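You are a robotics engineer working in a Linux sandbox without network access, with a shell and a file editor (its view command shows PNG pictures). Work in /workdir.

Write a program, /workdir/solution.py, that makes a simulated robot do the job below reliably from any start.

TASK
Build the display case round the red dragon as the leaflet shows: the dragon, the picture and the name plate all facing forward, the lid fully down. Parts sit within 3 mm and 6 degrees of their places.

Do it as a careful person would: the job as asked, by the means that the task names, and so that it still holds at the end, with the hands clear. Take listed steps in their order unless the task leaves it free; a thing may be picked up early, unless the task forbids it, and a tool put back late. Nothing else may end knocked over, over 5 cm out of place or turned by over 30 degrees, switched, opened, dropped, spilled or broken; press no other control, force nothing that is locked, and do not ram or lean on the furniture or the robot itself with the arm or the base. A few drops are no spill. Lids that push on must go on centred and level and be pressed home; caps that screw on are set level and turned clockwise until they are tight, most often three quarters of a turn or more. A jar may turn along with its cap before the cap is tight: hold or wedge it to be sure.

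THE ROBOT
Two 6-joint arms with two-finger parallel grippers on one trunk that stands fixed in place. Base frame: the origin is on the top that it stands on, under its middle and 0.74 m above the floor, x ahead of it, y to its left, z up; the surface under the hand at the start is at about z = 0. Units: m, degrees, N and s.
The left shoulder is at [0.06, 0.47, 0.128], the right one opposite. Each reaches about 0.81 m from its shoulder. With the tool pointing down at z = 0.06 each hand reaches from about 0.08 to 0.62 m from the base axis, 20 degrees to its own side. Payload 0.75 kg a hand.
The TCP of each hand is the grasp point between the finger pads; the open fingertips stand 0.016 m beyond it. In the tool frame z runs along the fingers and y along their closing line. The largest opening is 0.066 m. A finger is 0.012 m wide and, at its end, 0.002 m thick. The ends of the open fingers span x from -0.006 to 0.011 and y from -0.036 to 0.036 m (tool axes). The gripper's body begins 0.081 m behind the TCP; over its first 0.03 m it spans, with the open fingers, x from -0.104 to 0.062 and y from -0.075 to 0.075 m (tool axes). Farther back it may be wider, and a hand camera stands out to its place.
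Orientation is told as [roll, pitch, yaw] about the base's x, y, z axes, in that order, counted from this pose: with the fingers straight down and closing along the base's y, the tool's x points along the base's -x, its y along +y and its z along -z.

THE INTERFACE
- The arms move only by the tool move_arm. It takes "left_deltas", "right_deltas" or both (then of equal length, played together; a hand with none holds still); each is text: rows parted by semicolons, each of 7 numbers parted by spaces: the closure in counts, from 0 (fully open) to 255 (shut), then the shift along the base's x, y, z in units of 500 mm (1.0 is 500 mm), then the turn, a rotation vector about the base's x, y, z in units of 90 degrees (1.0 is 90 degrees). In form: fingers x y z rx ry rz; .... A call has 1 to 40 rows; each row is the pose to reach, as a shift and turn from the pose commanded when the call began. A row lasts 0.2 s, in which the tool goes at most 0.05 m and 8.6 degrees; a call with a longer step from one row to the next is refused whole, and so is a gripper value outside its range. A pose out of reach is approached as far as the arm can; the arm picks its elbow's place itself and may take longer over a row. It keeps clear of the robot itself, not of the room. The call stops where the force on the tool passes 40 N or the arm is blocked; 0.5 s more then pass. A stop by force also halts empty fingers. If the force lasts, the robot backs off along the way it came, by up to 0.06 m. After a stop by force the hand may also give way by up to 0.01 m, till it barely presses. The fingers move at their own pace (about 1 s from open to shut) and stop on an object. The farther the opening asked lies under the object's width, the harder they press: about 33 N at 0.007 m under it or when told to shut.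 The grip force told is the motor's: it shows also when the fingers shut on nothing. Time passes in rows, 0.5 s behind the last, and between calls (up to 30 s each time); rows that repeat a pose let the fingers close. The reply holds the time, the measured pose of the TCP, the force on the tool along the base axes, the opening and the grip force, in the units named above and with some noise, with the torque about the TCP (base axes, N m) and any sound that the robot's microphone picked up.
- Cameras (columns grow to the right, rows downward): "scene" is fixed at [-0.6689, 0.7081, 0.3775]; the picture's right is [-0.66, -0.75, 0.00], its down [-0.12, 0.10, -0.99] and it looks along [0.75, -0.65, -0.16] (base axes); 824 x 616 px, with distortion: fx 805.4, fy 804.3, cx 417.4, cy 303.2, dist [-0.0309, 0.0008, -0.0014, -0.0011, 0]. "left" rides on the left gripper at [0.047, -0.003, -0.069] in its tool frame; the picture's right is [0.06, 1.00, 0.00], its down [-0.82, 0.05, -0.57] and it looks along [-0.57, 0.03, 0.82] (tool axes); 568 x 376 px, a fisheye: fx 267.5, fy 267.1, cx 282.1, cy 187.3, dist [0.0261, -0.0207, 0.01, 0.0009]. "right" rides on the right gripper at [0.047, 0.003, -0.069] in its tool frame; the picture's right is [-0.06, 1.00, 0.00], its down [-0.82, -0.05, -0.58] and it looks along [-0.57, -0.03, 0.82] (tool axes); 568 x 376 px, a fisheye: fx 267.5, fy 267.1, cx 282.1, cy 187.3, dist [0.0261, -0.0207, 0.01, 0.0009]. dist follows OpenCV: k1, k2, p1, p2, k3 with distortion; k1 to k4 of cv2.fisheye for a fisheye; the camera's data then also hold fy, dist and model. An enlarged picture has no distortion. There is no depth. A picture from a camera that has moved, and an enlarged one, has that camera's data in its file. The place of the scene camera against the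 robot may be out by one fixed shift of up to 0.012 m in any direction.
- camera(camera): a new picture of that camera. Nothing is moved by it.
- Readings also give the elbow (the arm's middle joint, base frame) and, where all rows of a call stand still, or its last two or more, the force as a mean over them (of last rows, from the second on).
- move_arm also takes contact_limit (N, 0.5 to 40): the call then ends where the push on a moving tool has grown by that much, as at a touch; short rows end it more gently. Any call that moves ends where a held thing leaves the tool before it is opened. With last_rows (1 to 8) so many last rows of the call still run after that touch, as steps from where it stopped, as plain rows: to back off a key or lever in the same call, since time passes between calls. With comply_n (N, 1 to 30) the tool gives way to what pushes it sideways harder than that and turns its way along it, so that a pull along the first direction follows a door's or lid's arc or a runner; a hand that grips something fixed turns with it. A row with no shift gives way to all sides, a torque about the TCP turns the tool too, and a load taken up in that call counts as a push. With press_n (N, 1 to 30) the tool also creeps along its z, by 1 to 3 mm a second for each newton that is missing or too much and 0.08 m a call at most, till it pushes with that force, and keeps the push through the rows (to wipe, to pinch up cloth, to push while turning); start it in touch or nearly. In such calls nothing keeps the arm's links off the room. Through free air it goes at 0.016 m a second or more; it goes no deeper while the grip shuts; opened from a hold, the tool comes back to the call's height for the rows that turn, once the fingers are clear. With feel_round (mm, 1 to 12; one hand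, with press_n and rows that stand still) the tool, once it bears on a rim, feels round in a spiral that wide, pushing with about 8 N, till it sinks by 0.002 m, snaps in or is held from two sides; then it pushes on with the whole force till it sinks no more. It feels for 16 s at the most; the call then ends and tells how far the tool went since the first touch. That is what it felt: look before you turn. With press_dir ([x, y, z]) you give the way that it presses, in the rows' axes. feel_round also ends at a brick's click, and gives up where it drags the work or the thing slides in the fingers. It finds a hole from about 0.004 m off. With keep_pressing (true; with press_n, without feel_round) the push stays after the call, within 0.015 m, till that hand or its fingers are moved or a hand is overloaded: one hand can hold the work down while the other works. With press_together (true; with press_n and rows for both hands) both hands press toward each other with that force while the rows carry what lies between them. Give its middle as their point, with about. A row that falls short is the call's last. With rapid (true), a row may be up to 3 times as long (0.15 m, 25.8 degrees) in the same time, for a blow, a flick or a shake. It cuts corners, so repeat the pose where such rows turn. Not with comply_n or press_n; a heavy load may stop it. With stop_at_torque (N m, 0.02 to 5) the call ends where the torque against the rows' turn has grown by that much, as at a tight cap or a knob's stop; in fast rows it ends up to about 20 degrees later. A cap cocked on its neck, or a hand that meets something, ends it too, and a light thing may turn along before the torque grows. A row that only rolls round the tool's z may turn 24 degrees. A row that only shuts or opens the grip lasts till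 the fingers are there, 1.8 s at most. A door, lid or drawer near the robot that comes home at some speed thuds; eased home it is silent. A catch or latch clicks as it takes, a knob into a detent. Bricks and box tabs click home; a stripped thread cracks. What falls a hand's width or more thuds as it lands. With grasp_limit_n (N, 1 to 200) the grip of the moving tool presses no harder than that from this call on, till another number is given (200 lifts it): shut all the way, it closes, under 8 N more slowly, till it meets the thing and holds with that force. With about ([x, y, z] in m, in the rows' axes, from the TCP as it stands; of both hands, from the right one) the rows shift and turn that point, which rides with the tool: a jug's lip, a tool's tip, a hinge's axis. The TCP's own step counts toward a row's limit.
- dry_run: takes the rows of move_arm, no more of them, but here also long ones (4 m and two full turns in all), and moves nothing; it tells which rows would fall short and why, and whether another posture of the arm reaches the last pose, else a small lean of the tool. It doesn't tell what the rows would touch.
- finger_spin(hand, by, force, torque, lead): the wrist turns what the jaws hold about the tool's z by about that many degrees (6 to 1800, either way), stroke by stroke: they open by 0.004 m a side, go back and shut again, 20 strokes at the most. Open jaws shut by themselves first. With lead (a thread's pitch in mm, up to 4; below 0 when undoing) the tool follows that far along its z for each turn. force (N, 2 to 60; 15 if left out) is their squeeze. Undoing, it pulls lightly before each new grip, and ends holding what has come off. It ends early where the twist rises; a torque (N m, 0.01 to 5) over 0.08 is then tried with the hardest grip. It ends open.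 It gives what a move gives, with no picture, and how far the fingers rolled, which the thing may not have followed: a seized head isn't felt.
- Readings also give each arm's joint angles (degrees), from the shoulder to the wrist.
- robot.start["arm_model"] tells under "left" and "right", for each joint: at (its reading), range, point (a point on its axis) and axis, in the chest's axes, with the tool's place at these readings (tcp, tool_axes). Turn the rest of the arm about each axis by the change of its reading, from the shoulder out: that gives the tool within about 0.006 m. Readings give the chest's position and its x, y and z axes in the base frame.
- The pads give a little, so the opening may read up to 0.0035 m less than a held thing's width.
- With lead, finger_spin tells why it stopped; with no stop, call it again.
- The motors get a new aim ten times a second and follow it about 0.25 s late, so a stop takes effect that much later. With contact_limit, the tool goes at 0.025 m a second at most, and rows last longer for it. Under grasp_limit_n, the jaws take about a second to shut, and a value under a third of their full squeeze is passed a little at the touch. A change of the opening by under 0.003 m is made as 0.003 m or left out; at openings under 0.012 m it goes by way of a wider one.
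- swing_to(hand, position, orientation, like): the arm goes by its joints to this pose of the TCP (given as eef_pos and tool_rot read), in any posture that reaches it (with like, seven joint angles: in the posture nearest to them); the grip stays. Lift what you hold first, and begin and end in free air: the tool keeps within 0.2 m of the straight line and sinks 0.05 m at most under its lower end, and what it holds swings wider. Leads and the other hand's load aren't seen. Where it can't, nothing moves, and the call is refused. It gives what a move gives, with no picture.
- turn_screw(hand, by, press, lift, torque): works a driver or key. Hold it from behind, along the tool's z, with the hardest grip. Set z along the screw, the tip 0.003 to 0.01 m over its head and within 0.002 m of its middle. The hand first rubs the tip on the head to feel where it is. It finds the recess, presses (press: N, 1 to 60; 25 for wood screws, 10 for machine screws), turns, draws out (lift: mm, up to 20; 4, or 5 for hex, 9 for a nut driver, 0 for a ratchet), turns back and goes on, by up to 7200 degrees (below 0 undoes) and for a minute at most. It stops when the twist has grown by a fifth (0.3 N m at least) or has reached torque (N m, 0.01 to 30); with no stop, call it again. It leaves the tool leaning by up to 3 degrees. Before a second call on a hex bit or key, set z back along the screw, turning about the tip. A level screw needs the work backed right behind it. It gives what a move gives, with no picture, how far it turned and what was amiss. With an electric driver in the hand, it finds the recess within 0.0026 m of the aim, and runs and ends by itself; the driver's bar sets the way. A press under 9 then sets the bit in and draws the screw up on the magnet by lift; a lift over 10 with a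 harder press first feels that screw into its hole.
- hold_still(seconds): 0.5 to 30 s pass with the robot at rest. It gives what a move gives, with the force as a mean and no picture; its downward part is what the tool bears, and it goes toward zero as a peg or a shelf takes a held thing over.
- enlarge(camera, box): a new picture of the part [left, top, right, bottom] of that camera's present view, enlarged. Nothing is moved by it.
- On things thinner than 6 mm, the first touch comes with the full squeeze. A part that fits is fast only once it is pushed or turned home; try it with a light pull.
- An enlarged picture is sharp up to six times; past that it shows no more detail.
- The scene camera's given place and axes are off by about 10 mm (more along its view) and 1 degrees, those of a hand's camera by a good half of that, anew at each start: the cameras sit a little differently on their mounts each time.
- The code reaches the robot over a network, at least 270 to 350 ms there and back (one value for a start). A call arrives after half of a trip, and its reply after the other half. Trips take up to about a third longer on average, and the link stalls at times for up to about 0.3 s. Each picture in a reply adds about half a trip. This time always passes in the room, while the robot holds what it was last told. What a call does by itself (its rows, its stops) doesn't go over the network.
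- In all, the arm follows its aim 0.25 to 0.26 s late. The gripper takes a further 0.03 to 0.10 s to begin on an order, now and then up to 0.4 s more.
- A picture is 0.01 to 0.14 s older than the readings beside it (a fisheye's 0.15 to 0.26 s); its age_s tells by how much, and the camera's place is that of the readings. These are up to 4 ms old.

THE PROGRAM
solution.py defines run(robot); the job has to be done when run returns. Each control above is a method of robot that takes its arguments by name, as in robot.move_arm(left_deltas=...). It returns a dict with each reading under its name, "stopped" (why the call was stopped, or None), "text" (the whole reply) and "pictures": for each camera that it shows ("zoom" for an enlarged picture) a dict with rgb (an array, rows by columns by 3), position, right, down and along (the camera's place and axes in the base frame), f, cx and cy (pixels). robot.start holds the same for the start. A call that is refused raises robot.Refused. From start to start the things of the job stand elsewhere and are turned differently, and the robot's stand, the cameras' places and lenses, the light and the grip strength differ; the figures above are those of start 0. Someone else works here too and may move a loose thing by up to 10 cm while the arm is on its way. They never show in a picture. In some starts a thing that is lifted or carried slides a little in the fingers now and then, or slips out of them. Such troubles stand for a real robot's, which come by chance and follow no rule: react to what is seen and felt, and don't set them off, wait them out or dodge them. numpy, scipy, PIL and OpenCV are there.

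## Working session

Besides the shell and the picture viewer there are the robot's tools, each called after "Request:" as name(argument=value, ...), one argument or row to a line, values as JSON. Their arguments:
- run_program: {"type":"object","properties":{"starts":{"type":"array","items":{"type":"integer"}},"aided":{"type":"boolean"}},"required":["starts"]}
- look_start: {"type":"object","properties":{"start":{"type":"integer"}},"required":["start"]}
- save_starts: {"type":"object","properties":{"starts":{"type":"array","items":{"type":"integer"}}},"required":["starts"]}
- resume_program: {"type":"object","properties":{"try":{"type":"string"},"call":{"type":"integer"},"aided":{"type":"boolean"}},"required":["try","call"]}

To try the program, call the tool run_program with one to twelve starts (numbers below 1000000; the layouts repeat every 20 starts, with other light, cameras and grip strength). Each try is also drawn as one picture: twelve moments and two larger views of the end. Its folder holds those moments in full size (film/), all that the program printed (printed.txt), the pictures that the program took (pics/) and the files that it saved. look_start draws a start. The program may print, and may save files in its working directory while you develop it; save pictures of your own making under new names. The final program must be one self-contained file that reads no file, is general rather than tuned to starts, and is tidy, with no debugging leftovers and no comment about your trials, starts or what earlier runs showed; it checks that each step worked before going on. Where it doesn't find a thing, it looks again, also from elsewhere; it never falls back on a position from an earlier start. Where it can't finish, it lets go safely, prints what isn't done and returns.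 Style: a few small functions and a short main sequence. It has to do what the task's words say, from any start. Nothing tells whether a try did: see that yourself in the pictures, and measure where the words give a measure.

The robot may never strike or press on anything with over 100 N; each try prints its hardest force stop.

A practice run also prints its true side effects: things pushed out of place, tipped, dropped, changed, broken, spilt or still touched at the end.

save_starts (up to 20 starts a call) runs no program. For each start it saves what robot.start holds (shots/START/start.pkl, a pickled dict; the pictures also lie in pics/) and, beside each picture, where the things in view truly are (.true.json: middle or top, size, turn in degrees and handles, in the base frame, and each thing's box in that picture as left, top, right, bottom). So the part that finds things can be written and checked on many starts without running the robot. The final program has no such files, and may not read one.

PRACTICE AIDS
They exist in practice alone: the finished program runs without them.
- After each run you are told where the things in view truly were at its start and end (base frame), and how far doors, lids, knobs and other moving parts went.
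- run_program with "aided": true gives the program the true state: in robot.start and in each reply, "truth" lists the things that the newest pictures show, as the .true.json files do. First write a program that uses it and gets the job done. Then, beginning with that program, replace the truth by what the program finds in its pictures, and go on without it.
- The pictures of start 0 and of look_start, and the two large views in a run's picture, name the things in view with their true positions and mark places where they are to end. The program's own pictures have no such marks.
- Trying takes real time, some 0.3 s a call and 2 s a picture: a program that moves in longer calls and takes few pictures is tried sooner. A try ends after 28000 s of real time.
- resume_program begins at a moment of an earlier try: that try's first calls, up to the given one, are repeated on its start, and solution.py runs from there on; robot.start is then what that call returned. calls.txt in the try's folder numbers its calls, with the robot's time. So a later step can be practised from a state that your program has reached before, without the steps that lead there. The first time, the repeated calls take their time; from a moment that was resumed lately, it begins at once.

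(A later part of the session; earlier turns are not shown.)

```bash
cd /workdir; cat src/a_head.py src/b_world.py src/g_parts.py
```

```text
"""Build the display case round the red dragon.

The hand cameras locate themselves on the cutting mat's grid, which calibrates each arm as it works.
Poses are 4x4 matrices in the mat's frame: origin on the table under the mat's middle, x away from
the robot, z up. Every part's own frame is upright and faces -x once the part is in its place.
"""
import contextlib
import itertools

import cv2
import numpy as np
from numpy.linalg import inv, norm
from scipy import ndimage, sparse
from scipy.sparse import csgraph
from scipy.spatial import ConvexHull
from scipy.spatial.transform import Rotation

MM = 0.001
DEG = np.pi / 180


class Failed(Exception):
    """A step didn't work."""


# ---------------------------------------------------------------- poses

def rigid(shift=(0, 0, 0), turn=(0, 0, 0)):
    """Poses from shifts and rotation vectors."""
    shift, turn = np.broadcast_arrays(np.asarray(shift, float), np.asarray(turn, float))
    pose = np.zeros(shift.shape[:-1] + (4, 4))
    pose[..., :3, :3] = Rotation.from_rotvec(turn.reshape(-1, 3).copy()).as_matrix().reshape(turn.shape + (3,))
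    pose[..., :3, 3] = shift
    pose[..., 3, 3] = 1
    return pose


def turned(axes, *degrees):
    """A turn about the named axes, the leftmost outermost."""
    return rigid(turn=Rotation.from_euler(axes.upper(), [degrees], degrees=True).as_rotvec()[0])


def raised(pose, height):
    return rigid((0, 0, height)) @ pose


def backed(tool, distance):
    return tool @ rigid((0, 0, -distance))


def offset(pose, origin):
    """Shift and rotation vector that lead from origin to pose."""
    turn = pose[..., :3, :3] @ np.swapaxes(origin[..., :3, :3], -1, -2)
    vector = Rotation.from_matrix(turn.reshape(-1, 3, 3)).as_rotvec().reshape(turn.shape[:-1])
    return np.concatenate([pose[..., :3, 3] - origin[..., :3, 3], vector], -1)


def nudged(pose, step):
    """The pose after a shift and a turn about its own origin."""
    step = np.asarray(step, float)
    moved = rigid(turn=step[..., 3:]) @ pose
    moved[..., :3, 3] = pose[..., :3, 3] + step[..., :3]
    return moved


def carry(pose, points):
    """Points given in a pose's frame, seen from outside it."""
    return points @ np.swapaxes(pose[..., :3, :3], -1, -2) + pose[..., None, :3, 3]


def unit(vectors):
    return vectors / np.maximum(norm(vectors, axis=-1, keepdims=True), 1e-12)


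def tilt(pose):
    """Angle between a pose's z axis and straight up."""
    return np.arccos(np.clip(pose[..., 2, 2], -1, 1))


# ---------------------------------------------------------------- the kit and the robot's bulk

MAT_HALF, MAT_TOP = np.array([140, 290]) * MM, 8 * MM
GRID, BOLD_LINE = 10 * MM, np.array([29.85, 29.77]) * MM
DECK, POST_TOP, CASE_X, GROOVE = 38 * MM, 138 * MM, 10 * MM, 49.5 * MM
DOWN = turned('y', 180)


def block(low, high, frame=np.eye(4), rounding=0):
    """An obstacle: a box between two corners (mm), grown by a rounding."""
    low, high = np.array(low) * MM, np.array(high) * MM
    return inv(frame @ rigid((low + high) / 2)), (high - low) / 2, rounding * MM


GROUND = [block((-2000, -2000, -100), (2000, 2000, 0)), block((-140, -290, -9), (140, 290, 8))]
LEAFLET = block((0, -300, -20), (150, 300, 310), rigid((0.155, 0, 0)) @ turned('y', 25))
RACKS = [block((-99, 150, 0), (99, 220, 32)), block((-80, -245, 0), (-60, -205, 14))]
PANE_RACKS = rigid([(x * MM, 185 * MM, MAT_TOP) for x in (90, 30, -30, -90)]) @ turned('y', -1)
LOOSE_THINGS = block((-2000, -2000, -200), (2000, 2000, 115))


def robot_blocks(base):
    """The robot's mast and the feet of its arms."""
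    mast = base @ rigid((0.008, 0, 0.09)) @ turned('y', -18.3)
    foot = [block((-17, -42, 0), (17, 42, 62), base @ turned('z', angle)) for angle in (0, 45, 90, 135)]
    arms = [block((-130, y, 0), (60, y, 30), base, 100) for y in (-470, 470)]
    return foot + arms + [block((0, 0, 0), (0, 0, 800), mast, 18), block((0, 0, 0), (0, 0, 75), base, 34)]


def hand_balls(gap):
    """Balls (x, y, z, radius) that fill the gripper, in the tool's frame."""
    balls = [(50, 0, -78, 16), (30, 0, -88, 8), (-90, 0, -118, 29), (-55, 0, -122, 24), (-12, 0, -115, 30),
             (0, 0, -150, 36), (0, 0, -195, 38)]
    balls += [(x, y, -88, 15) for x in (-11, 9) for y in range(-64, 65, 16)]
    for z, width, radius in ((14, 6, 2), (9, 8, 3), (2, 11, 4.5), (-7, 14, 6.5), (-17, 18, 8.5),
                             (-29, 22, 10), (-48, 29, 12), (-65, 23, 12)):
        balls += [(x * (width - radius), y * (gap / MM / 2 + radius), z, radius) for x in (-1, 1) for y in (-1, 1)]
    return np.array(balls) * MM


def clearance(poses, balls, blocks):
    """For each pose, the least distance from the balls that it carries to the blocks."""
    centres = carry(poses, balls[:, :3]).reshape(-1, 3).T.astype(np.float32)
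    least = np.full(centres.shape[1], np.inf, np.float32)
    for into, half, rounding in blocks:
        out = abs(np.float32(into[:3, :3]) @ centres + np.float32(into[:3, 3:])) - np.float32(half[:, None])
        least = np.minimum(least, np.sqrt((np.maximum(out, 0) ** 2).sum(0)) + np.minimum(out.max(0), 0) - rounding)
    return (least.reshape(*poses.shape[:-2], len(balls)) - balls[:, 3]).min(-1)


# ---------------------------------------------------------------- the parts

TIP = np.array([3.45, 0, 15]) * MM
SIGHT = unit(TIP - (0.047, 0, -0.069))


def pinches(width, point, azimuths, leans, cost=0, depth=0):
    """Grips with the fingertips this deep past a point (mm), leaning about their closing line."""
    middle, tool = rigid(np.multiply(point, MM)), DOWN @ rigid((0, 0, depth * MM) - TIP)
    return [(middle @ turned('zyz', azimuth, lean, flip) @ tool, width * MM, cost + abs(lean) / 25)
            for azimuth in azimuths for lean in leans for flip in (0, 180)]


def rings(*radii):
    """Shifts (mm) to try at a seat's mouth, from its middle outward."""
    return [(0, 0)] * 3 + [(radius * np.cos(angle), radius * np.sin(angle))
                           for k, radius in enumerate(radii) for angle in (np.array([0, 180, 90, 270]) + 45 * k) * DEG]


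class Plinth:
    name, colour, mark, box = 'plinth', 'red', (10, 0, 36), ((-82, -64, 8), (74, 64, 38))
    posts = [((3.5 + x, y - 6.5, 38), (16.5 + x, y + 6.5, 138)) for x in (-49, 49) for y in (-49, 49)]
    shape = Shape([('grey', cuboid(*np.transpose(box))), ('red', lathe([(21.4, 38), (21.4, 38.02)], 48) + (10, 0, 0)),
                   ('dark', cuboid((-69.8, -62.2), (-28.3, 28.3), (38, 38.02)))]
                  + [('brass', cuboid(*np.transpose(post))) for post in posts], 3, 0.4)
    stances = [turned('z', yaw) for yaw in range(-60, 61, 8)]
    pose, distance = np.eye(4), 0.26

    def blocks(self):
        return [block(*post, self.pose) for post in self.posts]


class Part:
    """A piece of the kit.

    It is found by its colour, whose middle lies at its mark, and by its shape in one of its stances.
    It has grips, rests on which it can be set down, and places on the plinth. Seat and stand are how deep it
    sits in its place and in its rack, hover is how high above their mouths it is carried, and glide is how far
    it may be left to slide home by itself.
    """
    pose, views, view, distance = None, [], NEAR_VIEW, 0.2
    rests, stand, hover, glide, search = [np.eye(4)], 0, 24 * MM, 0, rings(0.4, 0.6, 0.9, 1.3)

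    def blocks(self):
        return [block(*self.box, self.pose)]

    def balls(self, pose):
        low, high = np.array(self.box) * MM
        low[2] -= self.hover - Part.hover
        radius = (high - low).min() / 2
        centres = cuboid(*(np.unique(np.linspace(a + radius, b - radius, int((b - a) / (15 * MM)) + 2).round(6))
                           for a, b in zip(low, high)))
        return np.c_[carry(pose, centres), np.full(len(centres), radius)]

    def sits_on(self, plinth):
        mark = rigid(np.multiply(self.mark, MM))
        misses = offset(self.pose @ mark, plinth.pose @ self.places @ mark)
        return ((norm(misses[:, :3], axis=1) < 2.2 * MM) & (norm(misses[:, 3:], axis=1) < 5.5 * DEG)).any()


class Dragon(Part):
    name, colour, mark, box = 'dragon', 'red', (-1.5, 0, 35), ((-22, -23, 0), (23, 23, 81))
    shape = Shape([('dark', lathe([(20.2, 0), (20.9, 0.7), (20.9, 3.2)])),
                   ('red', egg((2.1, 0, 24.1), (16.6, 13.2, 18.6))), ('red', egg((-10, 0, 66), (12.1, 7.7, 6.5))),
                   ('red', lathe([(6.1, 33), (6.1, 60.5)], 6) - (5.9, 0, 0))]
                  + [('white', solid * (1, side, 1)) for side in (1, -1) for solid in (
                      egg((8.7, 14.3, 48.4), (2.3, 7.8, 16.6)),
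                      np.vstack([lathe([(1.4, 0)], 6) + end for end in ((-3.6, 3.2, 70.5), (0.9, 5.4, 79.6))]))], 1.5)
    stances = [turned('zyz', yaw, *lying) for yaw in range(0, 360, 30)
               for lying in ((0, 0), (97, 0), (97, 90), (97, 180), (97, 270))]
    grips = (pinches(12, (-7, 0, 48), [0], range(-100, 1, 5))
             + pinches(30, (2, 0, 24), range(0, 360, 20), range(50, 131, 20), 2, 4))
    seat = 4 * MM
    places = [rigid((CASE_X, 0, DECK - seat))]

    def blocks(self):
        return [block((-22, -23, 0), (23, 23, 68), self.pose), block((-15, -8, 68), (4, 8, 81), self.pose)]


class Plate(Part):
    name, colour, mark, box = 'name plate', 'brass', (0, 0, 12), ((-3.5, -28, 0), (3.5, 28, 24))
    shape = Shape([('brass', cuboid((-3.45, 3.45), (-28.15, 28.15), (0.2, 23.8)))], 1.2)
    stances = [turned('zy', yaw, lean) for yaw in range(0, 180, 20) for lean in (-45, 0, 45, 90)]
    grips = (sum((pinches(7, (0, y, 12), [90], range(-180, 180, 10), abs(y) / 12, 3) for y in (-16, -8, 0, 8, 16)), [])
             + sum((pinches(56, (0, 0, z), [0], range(-180, 180, 10), z / 4 - 2, 1) for z in (11.5, 14.5)), [])
             + [(rigid((0, y * MM, 12 * MM)) @ turned('x', 90) @ pose, width, 6 + abs(y) / 10)
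                for pose, width, _ in pinches(24, (0, 0, 0), [0], range(-180, 180, 10), 0, 1)
                for y in (-20, -10, 0, 10, 20)])
    # The camera should see a face of the held plate.
    grips = [(pose, width, cost + 4 * (abs(pose[0, :3] @ SIGHT) < 0.3)) for pose, width, cost in grips]
    rests = [np.eye(4)] + [rigid((0, 0, 3.5 * MM)) @ turned('y', lean) for lean in (-90, 90)]
    seat = 7 * MM
    places = [rigid((-66 * MM, 0, DECK - seat))]


class Lid(Part):
    name, colour, mark, box = 'lid', 'brass', (0, 0, 31), ((-62, -62, 0), (62, 62, 15))
    shape = Shape([('wood', np.vstack([cuboid((-62, 62), (-62, 62), (0, 12)), cuboid((-59, 59), (-59, 59), [15])])),
                   ('brass', lathe([(11, 21), (11, 31), (9, 33)]))], 2.5)
    stances = [turned('z', yaw) for yaw in range(0, 90, 15)]
    grips = pinches(22, (0, 0, 24), range(0, 360, 15), range(0, 51, 10), 0, 5)
    seat, view, search = 8 * MM, WIDE_VIEW, rings(0.8, 1.3, 2)
    places = rigid((CASE_X, 0, POST_TOP - seat), np.outer(range(4), (0, 0, 90 * DEG)))


class Pane(Part):
    colour, mark, box = None, (0, 0, 50), ((-1.5, -47.5, 0), (1.5, 47.5, 99))
    shape = Shape([(colour, cuboid(*np.transpose(box)))], 50)
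    # Gripped deep and on its centre line, a pane that slides neither drops nor swings.
    grips = sum((pinches(3, (0, 0, 99 - depth), [90], range(-54, 55, 3), ((48 - depth) / 6) ** 2)
                 for depth in range(24, 49, 4)), [])
    rests, stand, seat, hover, glide = [], 24 * MM, POST_TOP - DECK, 44 * MM, 20 * MM
    search = [(0, 0), (0, 0.8), (0, -0.8), (0, 1.7), (0, -1.7), (0.8, 0.3), (-0.8, -0.3),
              (0, 2.7), (0, -2.7), (-0.8, 0.5), (0.8, -0.5), (0, 1.2), (0, -1.2)]

    def __init__(self, name, side, rack):
        self.name, self.pose = name, rack
        groove = rigid((CASE_X, 0, DECK)) @ turned('z', side) @ rigid((GROOVE, 0, 0))
        self.places = [groove] if side == 0 else [groove, groove @ turned('z', 180)]


def kit():
    """The parts in the leaflet's order."""
    panes = map(Pane, ('backdrop', 'left pane', 'front pane', 'right pane'), (0, 90, 180, -90), PANE_RACKS)
    return [Dragon(), Plate(), *panes, Lid()]
```

```bash
cd /workdir; cat src/f_plan.py src/h_find.py src/i_grasp.py
```

```text
# ---------------------------------------------------------------- getting about

class Bench:
    """Both hands and what is known of the plinth and the parts."""

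    def __init__(self, robot, plinth, parts):
        self.hands, self.plinth, self.parts = [Hand(robot, 'left'), Hand(robot, 'right')], plinth, parts

    def known(self, *without):
        return [thing for thing in (self.plinth, *self.parts) if thing.pose is not None and thing not in without]

    def ground(self):
        return GROUND + ([] if self.plinth.pose is None else [block(*self.plinth.box, self.plinth.pose)])

    def blocks(self, hand, without=None):
        """What stands on the ground."""
        return sum((thing.blocks() for thing in self.known(without)), [LEAFLET, *RACKS, *robot_blocks(hand.model.base)])

    def hiders(self, *without):
        return [(thing.shape, thing.pose) for thing in self.known(*without) if thing.colour]

    def other(self, hand):
        return self.hands[hand is self.hands[0]]


def detours(hand, start, goal, level):
    """A lattice of poses round the joints' straight way: along it, toward the shoulder and upward."""
    spine = hand.model.tool(np.array([start] + hand.between(start, hand.model.angles(goal), 20 * MM)))
    if level:
        ups = unit(np.linspace(spine[0, 2, :3], spine[-1, 2, :3], len(spine)))
        ups = np.einsum('nij,nj->ni', spine[:, :3, :3], ups)
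        turn = unit(np.cross(ups, (0, 0, 1))) * np.arccos(np.clip(ups[:, 2:], -1, 1))
        spine = nudged(spine, np.hstack([0 * turn, turn]))
    inward = unit((hand.shoulder - spine[:, :3, 3]) * (1, 1, 0))[:, None, None]
    shifts = inward * np.arange(-3, 9)[:, None, None] + np.outer(np.arange(-1, 11), (0, 0, 1))
    return rigid(20 * MM * shifts) @ spine[:, None, None], (0, 3, 1), (len(spine) - 1, 3, 1)


def cheapest_way(angles, toll, first, last):
    """The joint angles along the cheapest way through a lattice with a toll on each node, if any."""
    nodes = np.pad(np.arange(toll.size).reshape(toll.shape), 1, 'edge')
    onward = np.lib.stride_tricks.sliding_window_view(nodes, (3, 3, 3)).ravel()
    here, onward = np.unique([np.arange(toll.size).repeat(27), onward], axis=1)
    first, last = (np.ravel_multi_index(node, toll.shape) for node in (first, last))
    angles, toll = angles.reshape(-1, 6), toll.ravel()
    length = norm(angles[onward] - angles[here], axis=1) + 1e-4
    price = length * (toll[here] + toll[onward])
    usable = np.isfinite(price) & (length < 30 * DEG)
    graph = sparse.csr_matrix((price[usable], (here[usable], onward[usable])), (toll.size, toll.size))
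    before, way = csgraph.dijkstra(graph, indices=first, return_predecessors=True)[1], [last]
    while before[way[-1]] >= 0:
        way.append(before[way[-1]])
    return angles[way[::-1]] if way[-1] == first else None


def free_way(bench, hand, start, goal, balls, load=None):
    """Joint angles that bring a hand's balls from start to a pose without touching anything, if any."""
    blocks = bench.ground() + bench.blocks(hand, load)
    poses, first, last = detours(hand, start, goal, load is not None)
    ends = np.array([poses[first], poses[last]])
    end_room = clearance(ends, balls, blocks)

    def spare(poses, margin):
        away = norm(poses[..., None, :2, 3] - ends[:, :2, 3], axis=-1)
        room = clearance(poses, balls, blocks)
        return np.where(room > np.minimum((end_room - 3 * MM + 0.1 * away).min(-1), margin), room, -np.inf)

    angles = hand.model.angles(poses)
    reachable = hand.chain.slack(angles) > -2 * DEG
    reachable[first] = True
    toll, poses = np.full(reachable.shape, np.inf), poses[reachable]
    low = np.clip(-clearance(poses, balls, [LOOSE_THINGS]) / (30 * MM), 0, 2)
    toll[reachable] = 1 + low + (np.minimum(spare(poses, 8 * MM) - 30 * MM, 0) / (7 * MM)) ** 2
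    way = cheapest_way(angles, toll, first, last)
    if way is not None and np.isfinite(spare(hand.model.tool(np.linspace(way[:-1], way[1:], 4)), 4 * MM)).all():
        return [step for a, b in zip(way, way[1:]) for step in hand.between(a, b, 38 * MM)]
    return None


def travel(bench, hand, goal):
    way = free_way(bench, hand, hand.angles, goal, hand.balls(), hand.load)
    if way is None:
        raise Failed(f'the {hand.side} arm has no free way')
    hand.play(way)


def park(bench, hand):
    """Move a hand out to its own side."""
    goal = hand.model.tool(np.radians([5, -22, 102, 0, 100, 5]))
    if norm(goal[:3, 3] - hand.pose[:3, 3]) > 30 * MM:
        travel(bench, hand, goal)


def find_fingers(hand, views):
    """Find the camera's true place on the gripper from the fingertips in its pictures."""
    for view in views:
        view.pose, view.hiders = np.eye(4), []
    guesses = inv(hand.told_eye) @ rigid([(-0.7 * z * MM, y * MM, z * MM) for y in (-4, 4) for z in (-9, 0, 9)])
    tool, match = best_fit(finger_pair(FINGERTIP, hand.gap), guesses, views,
                           (14, 8, 4, 2, 1.2, 0.8, 0.5, 0.4), spread(5, 0.6))
    if match < 0.5:
        raise Failed('the fingertips are unclear')
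    hand.eye = inv(tool)


def calibrate(hand):
    """Tie a hand's fingers to its camera and its camera to the mat, from high above the table."""
    inward = 1 if hand.side == 'right' else -1
    views = [hand.look(), hand.look(WIDE_VIEW)]
    for x, y in ((0.27, 0.17), (0.33, 0.2), (0.2, 0.15), (0.28, 0.32)):
        above = hand.chain.inverse(rigid((x, -inward * y, 0.26)) @ DOWN)
        hand.play(hand.between(hand.angles, above, 35 * MM))
        try:
            whole, near = hand.look((0, 0, *hand.lens['rgb'].shape[1::-1])), hand.look()
            views += [near, hand.look(WIDE_VIEW)]
            whole.pose, information = locate_camera(near, 8.75 * DEG)
            camera = rigid(-np.round(mat_middle(whole) / (5 * GRID)) * 5 * GRID) @ whole.pose
            find_fingers(hand, views)
        except Failed:
            continue
        hand.model.base = rigid((camera - hand.pose @ hand.eye)[:3, 3] * (1, 1, 0))
        hand.model.add(hand.angles, hand.eye, camera, information)
        return
    raise Failed(f'the {hand.side} camera could not be calibrated')


def view_from(bench, hand, point, distance, slant=0, bearing=None):
    """Put the hand's camera at about this distance from a point, off the vertical by slant (degrees)."""
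    eye = hand.eye
    sight = unit(eye[:3, :3] @ (0, -0.62, 1))
    grid = np.array(list(itertools.product((1, 1.15, 1.35), (slant, slant + 12, abs(slant - 12), slant + 25),
                                           range(0, 360, 20), range(0, 360, 20))), float)
    scale, lean, side, yaw = grid.T
    flat = np.stack([-np.sin(side * DEG), np.cos(side * DEG), 0 * side], -1)
    poses = rigid(point, flat * lean[:, None] * DEG) @ rigid(turn=np.outer(yaw * DEG, (0, 0, 1))) @ DOWN
    poses = poses @ rigid(-eye[:3, 3] - np.outer(distance * scale, sight))
    angles = hand.model.angles(poses)
    cost = 3 * scale + abs(lean - slant) / 15 + 0.4 * norm(angles - hand.angles, axis=1)
    if bearing is not None:
        cost += 3 * (1 - np.cos((side - bearing) * DEG))
    usable = np.flatnonzero(hand.chain.slack(angles) > 2 * DEG)
    usable = usable[clearance(poses[usable], hand.balls(), [LOOSE_THINGS]) > -15 * MM]
    usable = usable[clearance(poses[usable], hand.balls(), bench.blocks(hand)) > 20 * MM]
    for k in usable[np.argsort(cost[usable])][:60:6]:
        way = free_way(bench, hand, hand.angles, poses[k], hand.balls())
        if way is not None:
            hand.play(way)
            return hand.fix()
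    raise Failed(f'the {hand.side} camera cannot look there')


# ---------------------------------------------------------------- finding the parts

LOOKOUTS = np.array([(-70, -200), (-130, 0), (20, -330), (-180, -300), (-140, 170), (20, 0), (20, 300)]) * MM
CLOSE, FINE, GOOD_MATCH = (1.2, 1.2, 0.7, 0.5, 0.4), (3, 2, 1.2, 0.7, 0.5, 0.4), 0.36
FLAT = spread((3, 3, 0.01), (0.01, 0.01, 3))


def bearing(vector):
    return np.arctan2(vector[1], vector[0]) / DEG


def refit(shape, guesses, views, *rest):
    """The best fit from guesses that may be spot on or a little off."""
    fits = [best_fit(shape, guesses, views, reaches, *rest) for reaches in (CLOSE, FINE)]
    return max(fits, key=lambda found: found[1])


def hand_near(bench, spot):
    """The hand on a spot's side, with the other one out of its way."""
    hand = min(bench.hands, key=lambda hand: norm(hand.shoulder - spot) + 0.2 * norm(hand.pose[:3, 3] - spot))
    park(bench, bench.other(hand))
    return hand


def patches(bench, part, view, near):
    """Spots, level with a point and the nearest first, that show the part's colour and no known thing."""
    mask = cv2.morphologyEx((view.likeness(part.colour) > 0.5).astype(np.uint8), cv2.MORPH_OPEN, np.ones((3, 3)))
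    _, _, stats, middles = cv2.connectedComponentsWithStats(mask)
    spots, eye = view.on_level(middles[1:], near[2]), view.pose[:3, 3]
    sizes = np.sqrt(stats[1:, cv2.CC_STAT_AREA]) * ((spots - eye) @ view.pose[:3, 2]) / view.focal
    spots = spots[(sizes > 9 * MM) & (sizes < 70 * MM) & (unit(eye - spots)[:, 2] > 0.6)]
    known = sum((thing.blocks() for thing in bench.known(part) if thing.colour), [LEAFLET])
    spots = [spot for spot in spots if clearance(np.eye(4), np.linspace((*spot, 0), (*eye, 0), 60), known) > 2 * MM]
    return sorted(spots, key=lambda spot: norm(spot - near))


def recognise(part, views, spots, hiders):
    """The pose and match of a part whose colour shows at these spots in two views."""
    if part.pose is not None:
        pose, match = refit(part.shape, [part.pose], views, spread(4, 6), hiders)
        if match > GOOD_MATCH + 0.08:
            return pose, match
    sights = [unit(spot - view.pose[:3, 3]) for view, spot in zip(views, spots)]
    across = [1.002 * np.eye(3) - np.outer(sight, sight) for sight in sights]
    mark = np.linalg.solve(sum(across), sum(matrix @ spot for matrix, spot in zip(across, spots)))
    guesses = rigid(mark) @ part.stances @ rigid(np.multiply(part.mark, -MM))
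    rough = sorted((fit(part.shape, guess, views, (10, 5), spread(10, 15), hiders) for guess in guesses),
                   key=lambda found: -found[1])
    return best_fit(part.shape, [pose for pose, _ in rough[:6]], views, (5, *FINE), spread(10, 15), hiders)


def level_out(part, hiders):
    """Let a part stand flat on the table or the mat if the pictures agree; the plinth always does."""
    level = min((0, MAT_TOP), key=lambda height: abs(part.pose[2, 3] - height))
    if tilt(part.pose) < 4 * DEG and abs(part.pose[2, 3] - level) < 4 * MM:
        flat = rigid((*part.pose[:2, 3], level)) @ turned('z', bearing(part.pose[:3, 0]))
        flat, match = refit(part.shape, [flat], part.views, FLAT, hiders)
        if isinstance(part, Plinth) or match > 0.85 * fit(part.shape, part.pose, part.views, CLOSE, FLAT, hiders)[1]:
            part.pose = flat


def shows_lettering(view, pose):
    """Whether the plate's front bears strokes in its upper half and none in its lower."""
    strokes = []
    for height in (15.7, 8.3):
        z, y = np.mgrid[height - 2:height + 2:0.2, -23:23:0.2] * MM
        band = sample(view.rgb, view.project(carry(pose, np.stack([np.full_like(y, -3.5 * MM), y, z], -1))))
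        ripple = ndimage.gaussian_filter1d(np.sqrt(band.mean(0)), 3, 0, 2, mode='nearest', truncate=6)
        strokes.append(np.percentile(norm(ripple, axis=1), 65))
    return unit(pose[:3, 3] - view.pose[:3, 3]) @ pose[:3, 0] > 0.15 and strokes[0] > 2.5 * strokes[1]


def read_plate(bench, hand, plate, before):
    """Look at the plate's faces, and turn its pose so that the lettering is upright and in front."""
    middle = rigid((0, 0, 12 * MM))
    flips = [middle @ turned('zx', yaw, roll) @ inv(middle) for yaw in (0, 180) for roll in (0, 180)]
    spot, front = (plate.pose @ middle)[:3, 3], -plate.pose[:3, 0]
    lying = abs(front[2]) > 0.7
    for slant, face in [(0, front)] if lying else itertools.product((30, 42), (front, -front)):
        view_from(bench, hand, spot, 0.2, slant, bearing(face))
        plate.views.append(hand.look_at(spot, 55 * MM))
        plate.pose = fit(plate.shape, plate.pose, plate.views, (5, *FINE), spread(5, 8), bench.hiders(plate))[0]
        for pose in plate.pose @ flips:
            if shows_lettering(plate.views[-1], pose):
                plate.pose = pose
                return
    if not lying:
        raise Failed('the name plate shows no lettering')
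    # Face down, it can be read only once it is stood up. Until then its ends are taken to point as they
    # did before, or else its higher edge is taken for its foot.
    ends = np.zeros(3) if before is None else before[:3, 1]
    plate.pose = max(plate.pose @ flips, key=lambda pose: pose[2, 0] + pose[:3, 1] @ ends / 2 - pose[2, 2])


def inspect(bench, part, spot):
    """Look at a spot from two sides; if the part is there, note its pose."""
    hand, views, spots = hand_near(bench, spot), [], [spot]
    for side in (-60, 60):
        views.append(view_from(bench, hand, spots[-1], part.distance, 22, bearing(hand.shoulder - spot) + side))
        spots.append((patches(bench, part, views[-1], spots[-1]) + spots[-1:])[0])
    pose, match = recognise(part, views, spots[1:], bench.hiders(part))
    if match < GOOD_MATCH:
        return False
    before, part.pose, part.views = part.pose, pose, views
    if isinstance(part, Plate):
        read_plate(bench, hand, part, before)
    level_out(part, bench.hiders(part))
    return True


def likely_spots(bench, part):
    """Where the part was last, then wherever its colour shows from one lookout after another."""
    height = MAT_TOP + part.mark[2] * MM
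    lookouts = list(LOOKOUTS)
    if part.pose is not None:
        yield carry(part.pose, np.multiply([part.mark], MM))[0]
        lookouts.insert(0, part.pose[:2, 3])
        part.pose = None
    for lookout in lookouts:
        spot = np.array([*lookout, height])
        with contextlib.suppress(Failed):
            hand = hand_near(bench, spot)
            view_from(bench, hand, spot, 0.28)
            yield from patches(bench, part, hand.look(WIDE_VIEW), spot)[:3]


def locate(bench, part):
    for spot in likely_spots(bench, part):
        with contextlib.suppress(Failed):
            if inspect(bench, part, spot):
                return
    raise Failed(f'the {part.name} was not found')


def shows_picture(view, pose):
    """Whether a pane's front bears the backdrop's blue sky and orange sun."""
    sky, sun = (np.median(sample(view.log, view.project(carry(pose, cuboid([-1.5], ys, zs) * MM))[None])[0], 0)
                for ys, zs in ((range(-40, 41, 5), range(78, 96, 3)), (range(-25, -15), range(52, 62))))
    return sky[2] - sky[1] > 0.1 and (sun - sky) @ (1, 0, -1) > 1


def find_panes(bench):
    """Find the rack that holds the backdrop, and which way its picture faces; the others hold clear panes."""
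    for slant, yaw, rack in itertools.product((25, 40), (0, 180), range(len(PANE_RACKS))):
        pose = PANE_RACKS[rack] @ turned('z', yaw)
        spot = raised(pose, 60 * MM)[:3, 3]
        with contextlib.suppress(Failed):
            if shows_picture(view_from(bench, hand_near(bench, spot), spot, 0.22, slant, 180 + yaw), pose):
                panes = [part for part in bench.parts if isinstance(part, Pane)]
                for pane, place in zip(panes, [pose, *np.delete(PANE_RACKS, rack, 0)]):
                    pane.pose = place
                return
    raise Failed('the backdrop was not found')


def find_in_rack(bench, pane):
    """Find how far along its rack a pane stands, by the dimming between its two upright edges."""
    spot = raised(pane.pose, 50 * MM)[:3, 3]
    z, y = np.mgrid[8:96, -90:90.1:0.25] * MM
    width = round(2 * pane.box[1][1] / 0.25)
    for side in (180, 0):
        with contextlib.suppress(Failed):
            view = view_from(bench, hand_near(bench, spot), spot, 0.2, 42, side)
            x = np.full_like(y, 1.5 * MM * np.sign((view.pose[:3, 3] - spot) @ pane.pose[:3, 0]))
            face = sample(view.log.mean(-1), view.project(carry(pane.pose, np.stack([x, y, z], -1))))
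            slope = np.median(ndimage.gaussian_filter(face, (1.5, 2.5), (0, 1)), 0)
            edges = np.sqrt(np.maximum(-slope[:-width], 0) * np.maximum(slope[width:], 0))
            if edges.max() > 0.009:
                pane.pose = pane.pose @ rigid((0, y[0, edges.argmax() + width // 2], 0))
                return
    raise Failed(f'the {pane.name} is not in its rack')


def follow_plinth(bench):
    """Locate the plinth anew; the parts that sit in it have moved with it."""
    plinth, before = bench.plinth, bench.plinth.pose
    seated = [part for part in bench.parts if part.sits_on(plinth)]
    locate(bench, plinth)
    # Panes blur the fit, so with them a slight move is only partly believed.
    move = offset(plinth.pose, before)
    if any(isinstance(part, Pane) for part in seated) and norm(move[:3]) < 1.3 * MM and norm(move[3:]) < DEG:
        plinth.pose = nudged(before, move / 3)
    for part in seated:
        part.pose = plinth.pose @ inv(before) @ part.pose


# ---------------------------------------------------------------- choosing a grip

def opening_for(width):
    return min(width + 18 * MM, FULL_GAP)


def fitting_grips(part):
    """The part's grips in which the open hand keeps off the rest of it: poses, widths and costs."""
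    def room(pose, width):
        balls = hand_balls(opening_for(width) - 6 * MM)
        centres = np.c_[carry(pose, balls[:, :3]), np.ones(len(balls))]
        return min(((centres @ hull.equations.T).max(1) - balls[:, 3]).min() for hull in part.shape.hulls)

    return map(np.array, zip(*(grip for grip in part.grips if room(*grip[:2]) > 1 * MM)))


def grip_costs(bench, part, grips, widths, pose, lift):
    """How awkward each grip is for each hand with the part at a pose, and lifted from there."""
    costs = np.full((2, len(grips)), np.inf)
    tools = np.array([pose @ grips, backed(pose @ grips, 2 * part.hover), raised(pose @ grips, lift)])
    for cost, hand in zip(costs, bench.hands):
        slack, blocks = hand.chain.slack(hand.model.angles(tools)).min(0) / DEG, bench.blocks(hand, part)
        for width in np.unique(widths[slack > 0]):
            some, balls = (widths == width) & (slack > 0), hand_balls(opening_for(width))
            room = np.minimum(clearance(tools[:, some], balls, blocks) / MM,
                              clearance(tools[:, some], balls, bench.ground()) / MM * 3 + 5).min(0)
            cost[some] = np.where(room > 2.5, np.maximum(10 - room, 0) ** 2 / 10, np.inf)
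        cost += np.maximum(10 - slack, 0) ** 2 / 40
    return costs


def stopovers(bench, part):
    """Poses on free patches of the mat, at which a part can be gripped anew."""
    spots = rigid(cuboid((-115, -105, -50, 0, 50), range(-260, 120, 20), [8]) * MM)
    turns = [turned('z', yaw) @ rest for yaw in range(0, 360, 30) for rest in part.rests]
    poses = np.array([spot @ turn for spot in spots for turn in turns]).reshape(-1, 4, 4)
    balls = part.balls(np.eye(4))
    on_mat = (abs(carry(poses, balls[:, :3])[..., :2]) + balls[:, 3:] < MAT_HALF).all((1, 2))
    poses = poses[on_mat & (clearance(poses, balls, bench.ground()[2:] + bench.blocks(bench.hands[0], part)) > 9 * MM)]
    return list(np.random.permutation(poses)[:250])


def next_moves(bench, part):
    """Moves (hand, grip, width, goal) that bring a part nearer to its place, the best first."""
    grips, widths, effort = fitting_grips(part)
    here = grip_costs(bench, part, grips, widths, part.pose, part.stand + part.hover) + effort
    poses = list(bench.plinth.pose @ part.places)
    lift = part.seat + part.hover - part.glide
    costs = [grip_costs(bench, part, grips, widths, raised(goal, part.glide), lift) for goal in poses]
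    if np.min(here + costs) > 10:
        poses += stopovers(bench, part)
        costs += [grip_costs(bench, part, grips, widths, pose, part.hover) for pose in poses[len(costs):]]
    costs, ahead = np.array(costs), np.where(np.arange(len(poses)) < len(part.places), 0, np.inf)
    for _ in range(3):
        held = (costs + ahead[:, None, None]).min(0) + effort
        ahead = np.minimum(ahead, (costs + held).min((1, 2)) + 6)
    totals = here + costs + ahead[:, None, None]
    for best in np.argsort(totals, axis=None)[:min(np.isfinite(totals).sum(), 30)]:
        pose, hand, grip = np.unravel_index(best, totals.shape)
        yield bench.hands[hand], grips[grip], widths[grip], poses[pose], part.seat * (pose < len(part.places))


def choose_move(bench, part):
    """The best move that has a free way."""
    for hand, grip, width, goal, seat in next_moves(bench, part):
        start = hand.model.angles(raised(part.pose @ grip, part.stand + part.hover))
        balls = np.vstack([hand_balls(width), part.balls(inv(grip))])
        if free_way(bench, hand, start, raised(goal @ grip, seat + part.hover), balls, part) is not None:
            return hand, grip, width, goal, seat
    raise Failed(f'no hand can move the {part.name} from where it is')
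```

```bash
cd /workdir; cat dev/build.sh dev/watch.py dev/hooks.py dev/wrap.py dev/lg dev/sub.py; ls runs | tail -20
```

```text
cd /workdir; cat src/*.py dev/watch.py dev/hooks.py dev/wrap.py > solution.py
import pickle
class Watch:
    """dev wrapper: keeps truth, logs odd replies, scene close-ups"""
    def __init__(s,robot):
        s.robot=robot;s.start=robot.start;s.Refused=robot.Refused;s.truth=robot.start.get('truth',[]);s.rec=[];s.last=None;s.n=0
        b=[t for t in s.truth if t['name']=='work board'];s.B=np.array(b[0]['centre'])*[1,1,0] if b else None
    def __getattr__(s,n):
        def f(**k):
            r=getattr(s.robot,n)(**k);s.last=r;s.n+=1
            if r.get('truth'): s.truth=r['truth']
            for key in r:
                if 'reach' in key or 'sound' in key or 'heard' in key: log('REPLY',s.n,key,r[key])
            return r
        return f
    def scene(s,point,radius,tag=''):
        p=s.start['pictures']['scene'];l=carry(inv(camera_pose(p)),(np.array(point)+s.B)[None])[0]
        c=np.array([p['cx'],p['cy']])+p['f']*l[:2]/l[2];h=max(p['f']*radius/l[2],52)*np.array([1.33,1])
        c=np.clip(c,h,np.array([824,616])-h)
        z=s.enlarge(camera='scene',box=[int(x) for x in (*(c-h),*(c+h))])['pictures']['zoom']
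        s.keep(View(z,rigid(-s.B)@camera_pose(z)),tag=tag,side='scene')
    def keep(s,v,**i):
        s.rec.append(dict(i,rgb=v.rgb.astype(np.uint8),f=v.focal,cx=v.centre[0],cy=v.centre[1],pose=v.pose,located=getattr(v,'located',None),truth=s.truth))

    def own(s,h,v,tag): s.keep(v,tag=tag,side=h.side,tool=h.pose,gap=h.gap,hold=h.hold)
    def dump(s): pickle.dump(dict(B=s.B,views=s.rec),open('d.pkl','wb'))
U6=np.repeat([MM,DEG],3);np.set_printoptions(precision=2,suppress=True,linewidth=200)
import warnings;warnings.simplefilter('ignore',UserWarning)
import time,traceback
LOG=open('log.txt','w')
def log(*a): print(*a,file=LOG,flush=True)
WW=[None];LASTFIT=[None]
_fit,_best=fit,best_fit
def fit(shape,*a):
    r=_fit(shape,*a);LASTFIT[0]=(shape,*r);return r
def best_fit(shape,*a):
    r=_best(shape,*a);LASTFIT[0]=(shape,*r);return r
_look=Hand.look
LOOKS=[]
def look(h,box=NEAR_VIEW):
    v=_look(h,box);WW[0].own(h,v,TAG[-1]);WW[0].rec[-1]['rgb']=cv2.imencode('.jpg',WW[0].rec[-1]['rgb'],[1,97])[1];LOOKS[:]=[v];return v
Hand.look=look
_fix=Hand.fix
def fix(h,*a):
    p=h.pose;n=len(h.model.fixes);v=_fix(h,*a);v.located=len(h.model.fixes)>n;WW[0].rec[-1].update(pose=v.pose,located=v.located,tool=h.pose);v.jump=offset(h.pose,p)/U6;LOOKS[:]=[v];return v
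Hand.fix=fix
TAG=['']
def P6(p): return np.r_[p[:3,3]/MM,Rotation.from_matrix(p[:3,:3]).as_euler('xyz',degrees=True)].round(1)
def hook(name,after=None):
    f=globals()[name]
    def g(*a,**k):
        TAG.append(name)
        try: r=f(*a,**k)
        except Exception as e: log(' '*len(TAG),name,'RAISED',repr(e)[:200],'call',WW[0].n,'v',len(WW[0].rec)-1);raise
        finally: TAG.pop()
        log(' '*len(TAG),name,f'c{WW[0].n} v{len(WW[0].rec)-1}',*(after(r,*a) if after else ()));return r
    globals()[name]=g
def note(part,pose): WW[0].rec[-1].update(part=part.name,ppose=pose)
_max=max
def max(*a,**k):
    r=_max(*a,**k)
    if TAG[-1]=='check_hold' and isinstance(r,tuple) and isinstance(a[0],list): LASTFIT[0]=(None,*r)
    return r
def m(): return f'm{LASTFIT[0][2]:.2f}' if LASTFIT[0] else ''
def lv(): return f"loc{int(LOOKS[0].located)} j{norm(LOOKS[0].jump[:3]):.1f}" if hasattr(LOOKS[0],'jump') else ''
hook('inspect',lambda r,b,p,s:(p.name,r,(s/MM).round(),m(),P6(LASTFIT[0][1]),note(p,LASTFIT[0][1]) or ''))
hook('find_in_rack',lambda r,b,p:(p.name,P6(p.pose)))
hook('locate',lambda r,b,p:(p.name,P6(p.pose)))
hook('look_again',lambda r,b,h,p:(lv(),m(),P6(p.pose),note(p,p.pose) or ''))
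hook('check_hold',lambda r,b,h:(lv(),m(),'at',P6(h.pose@h.hold),'tip',(carry(inv(h.hold),TIP[None])[0]/MM).round(1),'gap',round(h.gap/MM,1),note(h.load,h.pose@h.hold) or ''))
hook('choose_move',lambda r,b,p:(p.name,r[0].side,P6(r[1]@rigid(TIP)@DOWN),r[2],P6(r[3]),r[4]))
STEPS=[];_creep=Hand.slide
def creep(h,a):
    r=_creep(h,a)
    if h.load: STEPS.append(h.pose@h.hold)
    return r
Hand.slide=creep
APP=[];_app=Hand.approach;_set=Hand.settle
def app(h,*a): r=_app(h,*a);APP.append(r);return r
_sl2=Hand.slide
def sl2(h,a):
    r=_sl2(h,a)
    if APP: APP[-1]=r
    return r
Hand.slide=sl2
def sett(h,*a): APP.clear();_set(h,*a);log(' '*len(TAG),' settle',*['%.1f,%.1f,%.1f'%tuple(r[:3]/MM) for r in APP])
Hand.approach=app;Hand.settle=sett
def steps(aim):
    o=' '.join('%.1f,%.1f,%.1f@%.1f'%tuple((offset(p,aim)/U6)[[0,1,5,2]]) for p in STEPS[-4:]);STEPS.clear();return o
hook('lower',lambda r,h,aim,*a:(steps(aim),))
hook('track_plinth',lambda r,b,*a:(m(),P6(b.plinth.pose)[[0,1,5]]))
hook('travel',lambda r,b,h,g:((offset(h.pose,g)[:3]/MM).round(),))
hook('headroom',lambda r,*a:(round(r/MM),))
for _n in ('pick','put','enter','calibrate','find_panes'): hook(_n)
_run=run
def run(robot):
    W=WW[0]=Watch(robot)
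    try: _run(W)
    except Exception as e: print(traceback.format_exc()[-700:])
    finally: W.dump()
sed 's/  */ /g; s/\. / /g; s/\.\]/]/g; s/\[ /[/g; s/check_hold/H/; s/look_again/L/' /workdir/runs/$1/log.txt
def sub(f,*pairs):
    s=open(f).read()
    for a,b in zip(pairs[::2],pairs[1::2]):
        assert a in s,(f,a)
        s=s.replace(a,b)
    open(f,'w').write(s)
def span(f,a,b,new):
    s=open(f).read();i=s.index(a);j=s.index(b,i) if b else len(s);open(f,'w').write(s[:i]+new+s[j:])
Run 029: 8/8 aided (4,23,24,11,6,8,13,14). Next: tidy + unaided final
solution.py = final build A (cat src). Run 030: first unaided (100,101,102,105,107,109,112,115,116,119)
Run 030 (final A unaided): 9/10; 105 failed (plate: 3 slips, looped through stopovers until tries ran out)
Run 031: 105 aided dev build OK (not deterministic); right pane put-back + retry worked
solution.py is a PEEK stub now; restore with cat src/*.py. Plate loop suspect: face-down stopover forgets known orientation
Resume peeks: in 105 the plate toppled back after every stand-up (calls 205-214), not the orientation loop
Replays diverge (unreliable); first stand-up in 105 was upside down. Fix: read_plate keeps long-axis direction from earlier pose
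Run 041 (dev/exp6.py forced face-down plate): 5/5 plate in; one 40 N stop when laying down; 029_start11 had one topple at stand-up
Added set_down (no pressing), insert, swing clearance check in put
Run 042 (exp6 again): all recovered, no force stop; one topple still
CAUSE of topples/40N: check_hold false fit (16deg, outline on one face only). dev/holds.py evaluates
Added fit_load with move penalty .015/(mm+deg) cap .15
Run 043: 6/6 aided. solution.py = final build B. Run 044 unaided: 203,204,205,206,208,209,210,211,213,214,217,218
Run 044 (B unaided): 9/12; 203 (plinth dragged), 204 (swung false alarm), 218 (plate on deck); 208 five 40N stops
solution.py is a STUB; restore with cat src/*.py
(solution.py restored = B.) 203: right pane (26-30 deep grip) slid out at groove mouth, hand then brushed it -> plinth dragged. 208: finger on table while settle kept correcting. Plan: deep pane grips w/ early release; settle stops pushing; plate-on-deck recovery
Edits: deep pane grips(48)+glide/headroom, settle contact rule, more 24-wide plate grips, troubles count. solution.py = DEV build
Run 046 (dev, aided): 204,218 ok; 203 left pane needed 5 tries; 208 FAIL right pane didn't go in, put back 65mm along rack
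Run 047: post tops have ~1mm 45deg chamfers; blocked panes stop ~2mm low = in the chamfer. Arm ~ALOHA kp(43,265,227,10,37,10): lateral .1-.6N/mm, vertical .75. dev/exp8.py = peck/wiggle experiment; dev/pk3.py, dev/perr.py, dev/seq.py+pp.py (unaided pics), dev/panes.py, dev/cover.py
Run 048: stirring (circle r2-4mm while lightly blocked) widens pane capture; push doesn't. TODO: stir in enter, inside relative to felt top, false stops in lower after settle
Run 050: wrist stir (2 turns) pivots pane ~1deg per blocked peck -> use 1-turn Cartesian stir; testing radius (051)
044_start211
044_start213
044_start214
044_start217
044_start218
045_start208
046_start203
046_start204
046_start208
046_start218
047_start6
048_start203
048_start204
049_start208
050_start203
050_start204
050_start218
051_start203
051_start204
051_start218
```

```bash
cd /workdir; cat dev/exp8.py dev/an8.py; cat dev/pk3.py
```

```text
def stir_c(hand,r,step=60,end=361):
    angles=np.arange(0,end,step)*DEG
    shifts=np.vstack([r*MM*np.c_[np.cos(angles),np.sin(angles),0*angles],(0,0,0)])
    hand.play(hand.model.angles(rigid(shifts)@hand.aimed))
def stir_w(hand,k=1):
    angles = np.arange(0, 721, 60)[:, None] * DEG
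    circle = np.cos(angles) * (0, 0, 0, 0, 0.6, 0) + np.sin(angles) * (0, 0, 0, 1.4, 0, 0)
    hand.play([*(hand.target + k*circle * DEG), hand.target])
def run(robot):
    bench=Bench(robot,Plinth(),kit());rng=np.random.default_rng(0)
    for hand in bench.hands: calibrate(hand)
    locate(bench,bench.plinth)
    for p in bench.parts[:2]: p.pose=p.places[0]
    part=bench.parts[WHICH[round(robot.B[0],3),round(robot.B[1],3)]]
    find_in_rack(bench,part)
    hand,grip,width,goal,seat=choose_move(bench,part);pick(bench,hand,part,grip,width)
    travel(bench,hand,above(hand,goal,seat+part.hover)[0]);check_hold(bench,hand)
    def true():
        p=hand.pose@hand.hold;c=carry(p,np.array([(0,0,49.5)])*MM)[0]
        t=min([t for t in robot.truth if 'pane' in t['name']],key=lambda t:norm(t['centre']-robot.B-c))
        q=[t for t in robot.truth if 'plinth' in t['name']][0];e=(t['centre']-robot.B-c)@p[:3,:3]
        if norm(e)>2.5*MM: hand.hold=hand.hold@rigid(e*(0,1,1))
        return [*e/MM,t['tilt']-tilt(p)/DEG,*(q['centre']-robot.B)[:2]/MM,q['yaw']]
    true();R=[]
    for n in range(16):
      x,y=rng.uniform(-1.2,1.2),rng.uniform(0,1.6)*(-1)**n
      for name,f in METHODS.items():
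            g=goal@rigid((x*MM,y*MM,0));top=seat+9*MM
            hand.approach(*above(hand,g,top+4*MM));check_hold(bench,hand);tr=true()
            if abs(tr[3])>4: print('pivoted',n,name);pickle.dump(R,open('R.pkl','wb'));return
            hand.settle(*above(hand,g,top),(.8,.8,2.5));S=[];N=[]
            def rec(a,s=hand.slide): r=s(a);S.append(inv(goal)@hand.pose@hand.hold);return r
            hand.stir=lambda:(N.append(height_above(hand,goal)/MM),f(hand))
            hand.slide=rec;h=work_in(hand,goal,92*MM);del hand.slide
            e=min(S[:5],key=lambda p:abs(p[2,3]-.1015))[:2,3]/MM
            R.append((name,e,h/MM,N,tr))
            hand.slide(raised(hand.aimed,10*MM))
    pickle.dump(R,open('R.pkl','wb'))
WHICH={(.34,-.005):3,(.34,-.055):2,(.24,-.005):5};METHODS=dict(c2=lambda h:stir_c(h,2),c35=lambda h:stir_c(h,3.5),fast=lambda h:stir_c(h,3,90,631))
import pickle,glob,sys,numpy as np,cv2
ims=[]
for f in sorted(glob.glob(f'/workdir/runs/{sys.argv[1]}*/R.pkl')):
    R=pickle.load(open(f,'rb'));row=[]
    if not R: continue
    print(f.split('/')[-2],len(R),'first',np.round(R[0][4]),'last',np.round(R[-1][4]),'false stops',sum(1 for r in R if r[3] and r[3][0]>102))
    for m in dict.fromkeys(r[0] for r in R):
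        im=np.full((260,340,3),255,np.uint8)
        for k in range(-3,4): cv2.line(im,(170+50*k,0),(170+50*k,260),(200-100*(k==0),)*3);cv2.line(im,(0,130+50*k),(340,130+50*k),(200-100*(k==0),)*3)
        Q=[r for r in R if r[0]==m]
        for _,e,h,N,tr in Q: cv2.circle(im,(int(170+50*e[1]),int(130-50*e[0])),5,(0,0,255) if h>92 else (255,0,0) if N else (0,170,0),-1)
        cv2.putText(im,m,(4,18),0,.7,0,2);row.append(np.pad(im,((2,2),(2,2),(0,0))))
        print('  ',m,'plain',sum(r[2]<=92 and not r[3] for r in Q),'stirred',sum(bool(r[2]<=92 and r[3]) for r in Q),'of',len(Q))
    ims.append(np.hstack(row))
w=max(i.shape[1] for i in ims);cv2.imwrite('/tmp/a.png',np.vstack([np.pad(i,((0,0),(0,w-i.shape[1]),(0,0))) for i in ims]))
import sys,glob,re,numpy as np
# per pane grip: (along,across) of each peck just above the posts
for r in sorted(sum((glob.glob(f'/workdir/runs/{a}*') for a in sys.argv[1:]),[])):
    on=False
    for l in open(r+'/log.txt'):
        w=l.split()
        if w[0]=='choose_move':
            on='pane' in l or 'backdrop' in l;o=[];J=[]
            if on: g=np.array(re.findall(r'\[([^\]]*)\]',l)[0].split(),float);nm=w[3][:2];head=f"{r.split('_')[0][-2:]}_{r.split('start')[-1]} {nm} d{99-g[2]:.0f} l{g[4]:.0f}:"
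        if on and w[0]=='check_hold' and 'RAISED' not in l: J.append(float(w[4][1:]))
        if on and w[0]=='lower' and 'RAISED' not in l:
            S=np.array([re.split('[,@]',a) for a in w[3:]],float)
            if len(S): s=S[min(1,len(S)-1)];o.append('%.1f,%.1f'%((s[0],s[1]) if nm in('le','ri') else (s[1],s[0])))
        if on and w[0]=='enter':
            if len(o)>3: print(head,f'j{np.mean(J):.1f}',*o[1:],'FAIL' if 'RAISED' in l else 'ok')
            on=False
```

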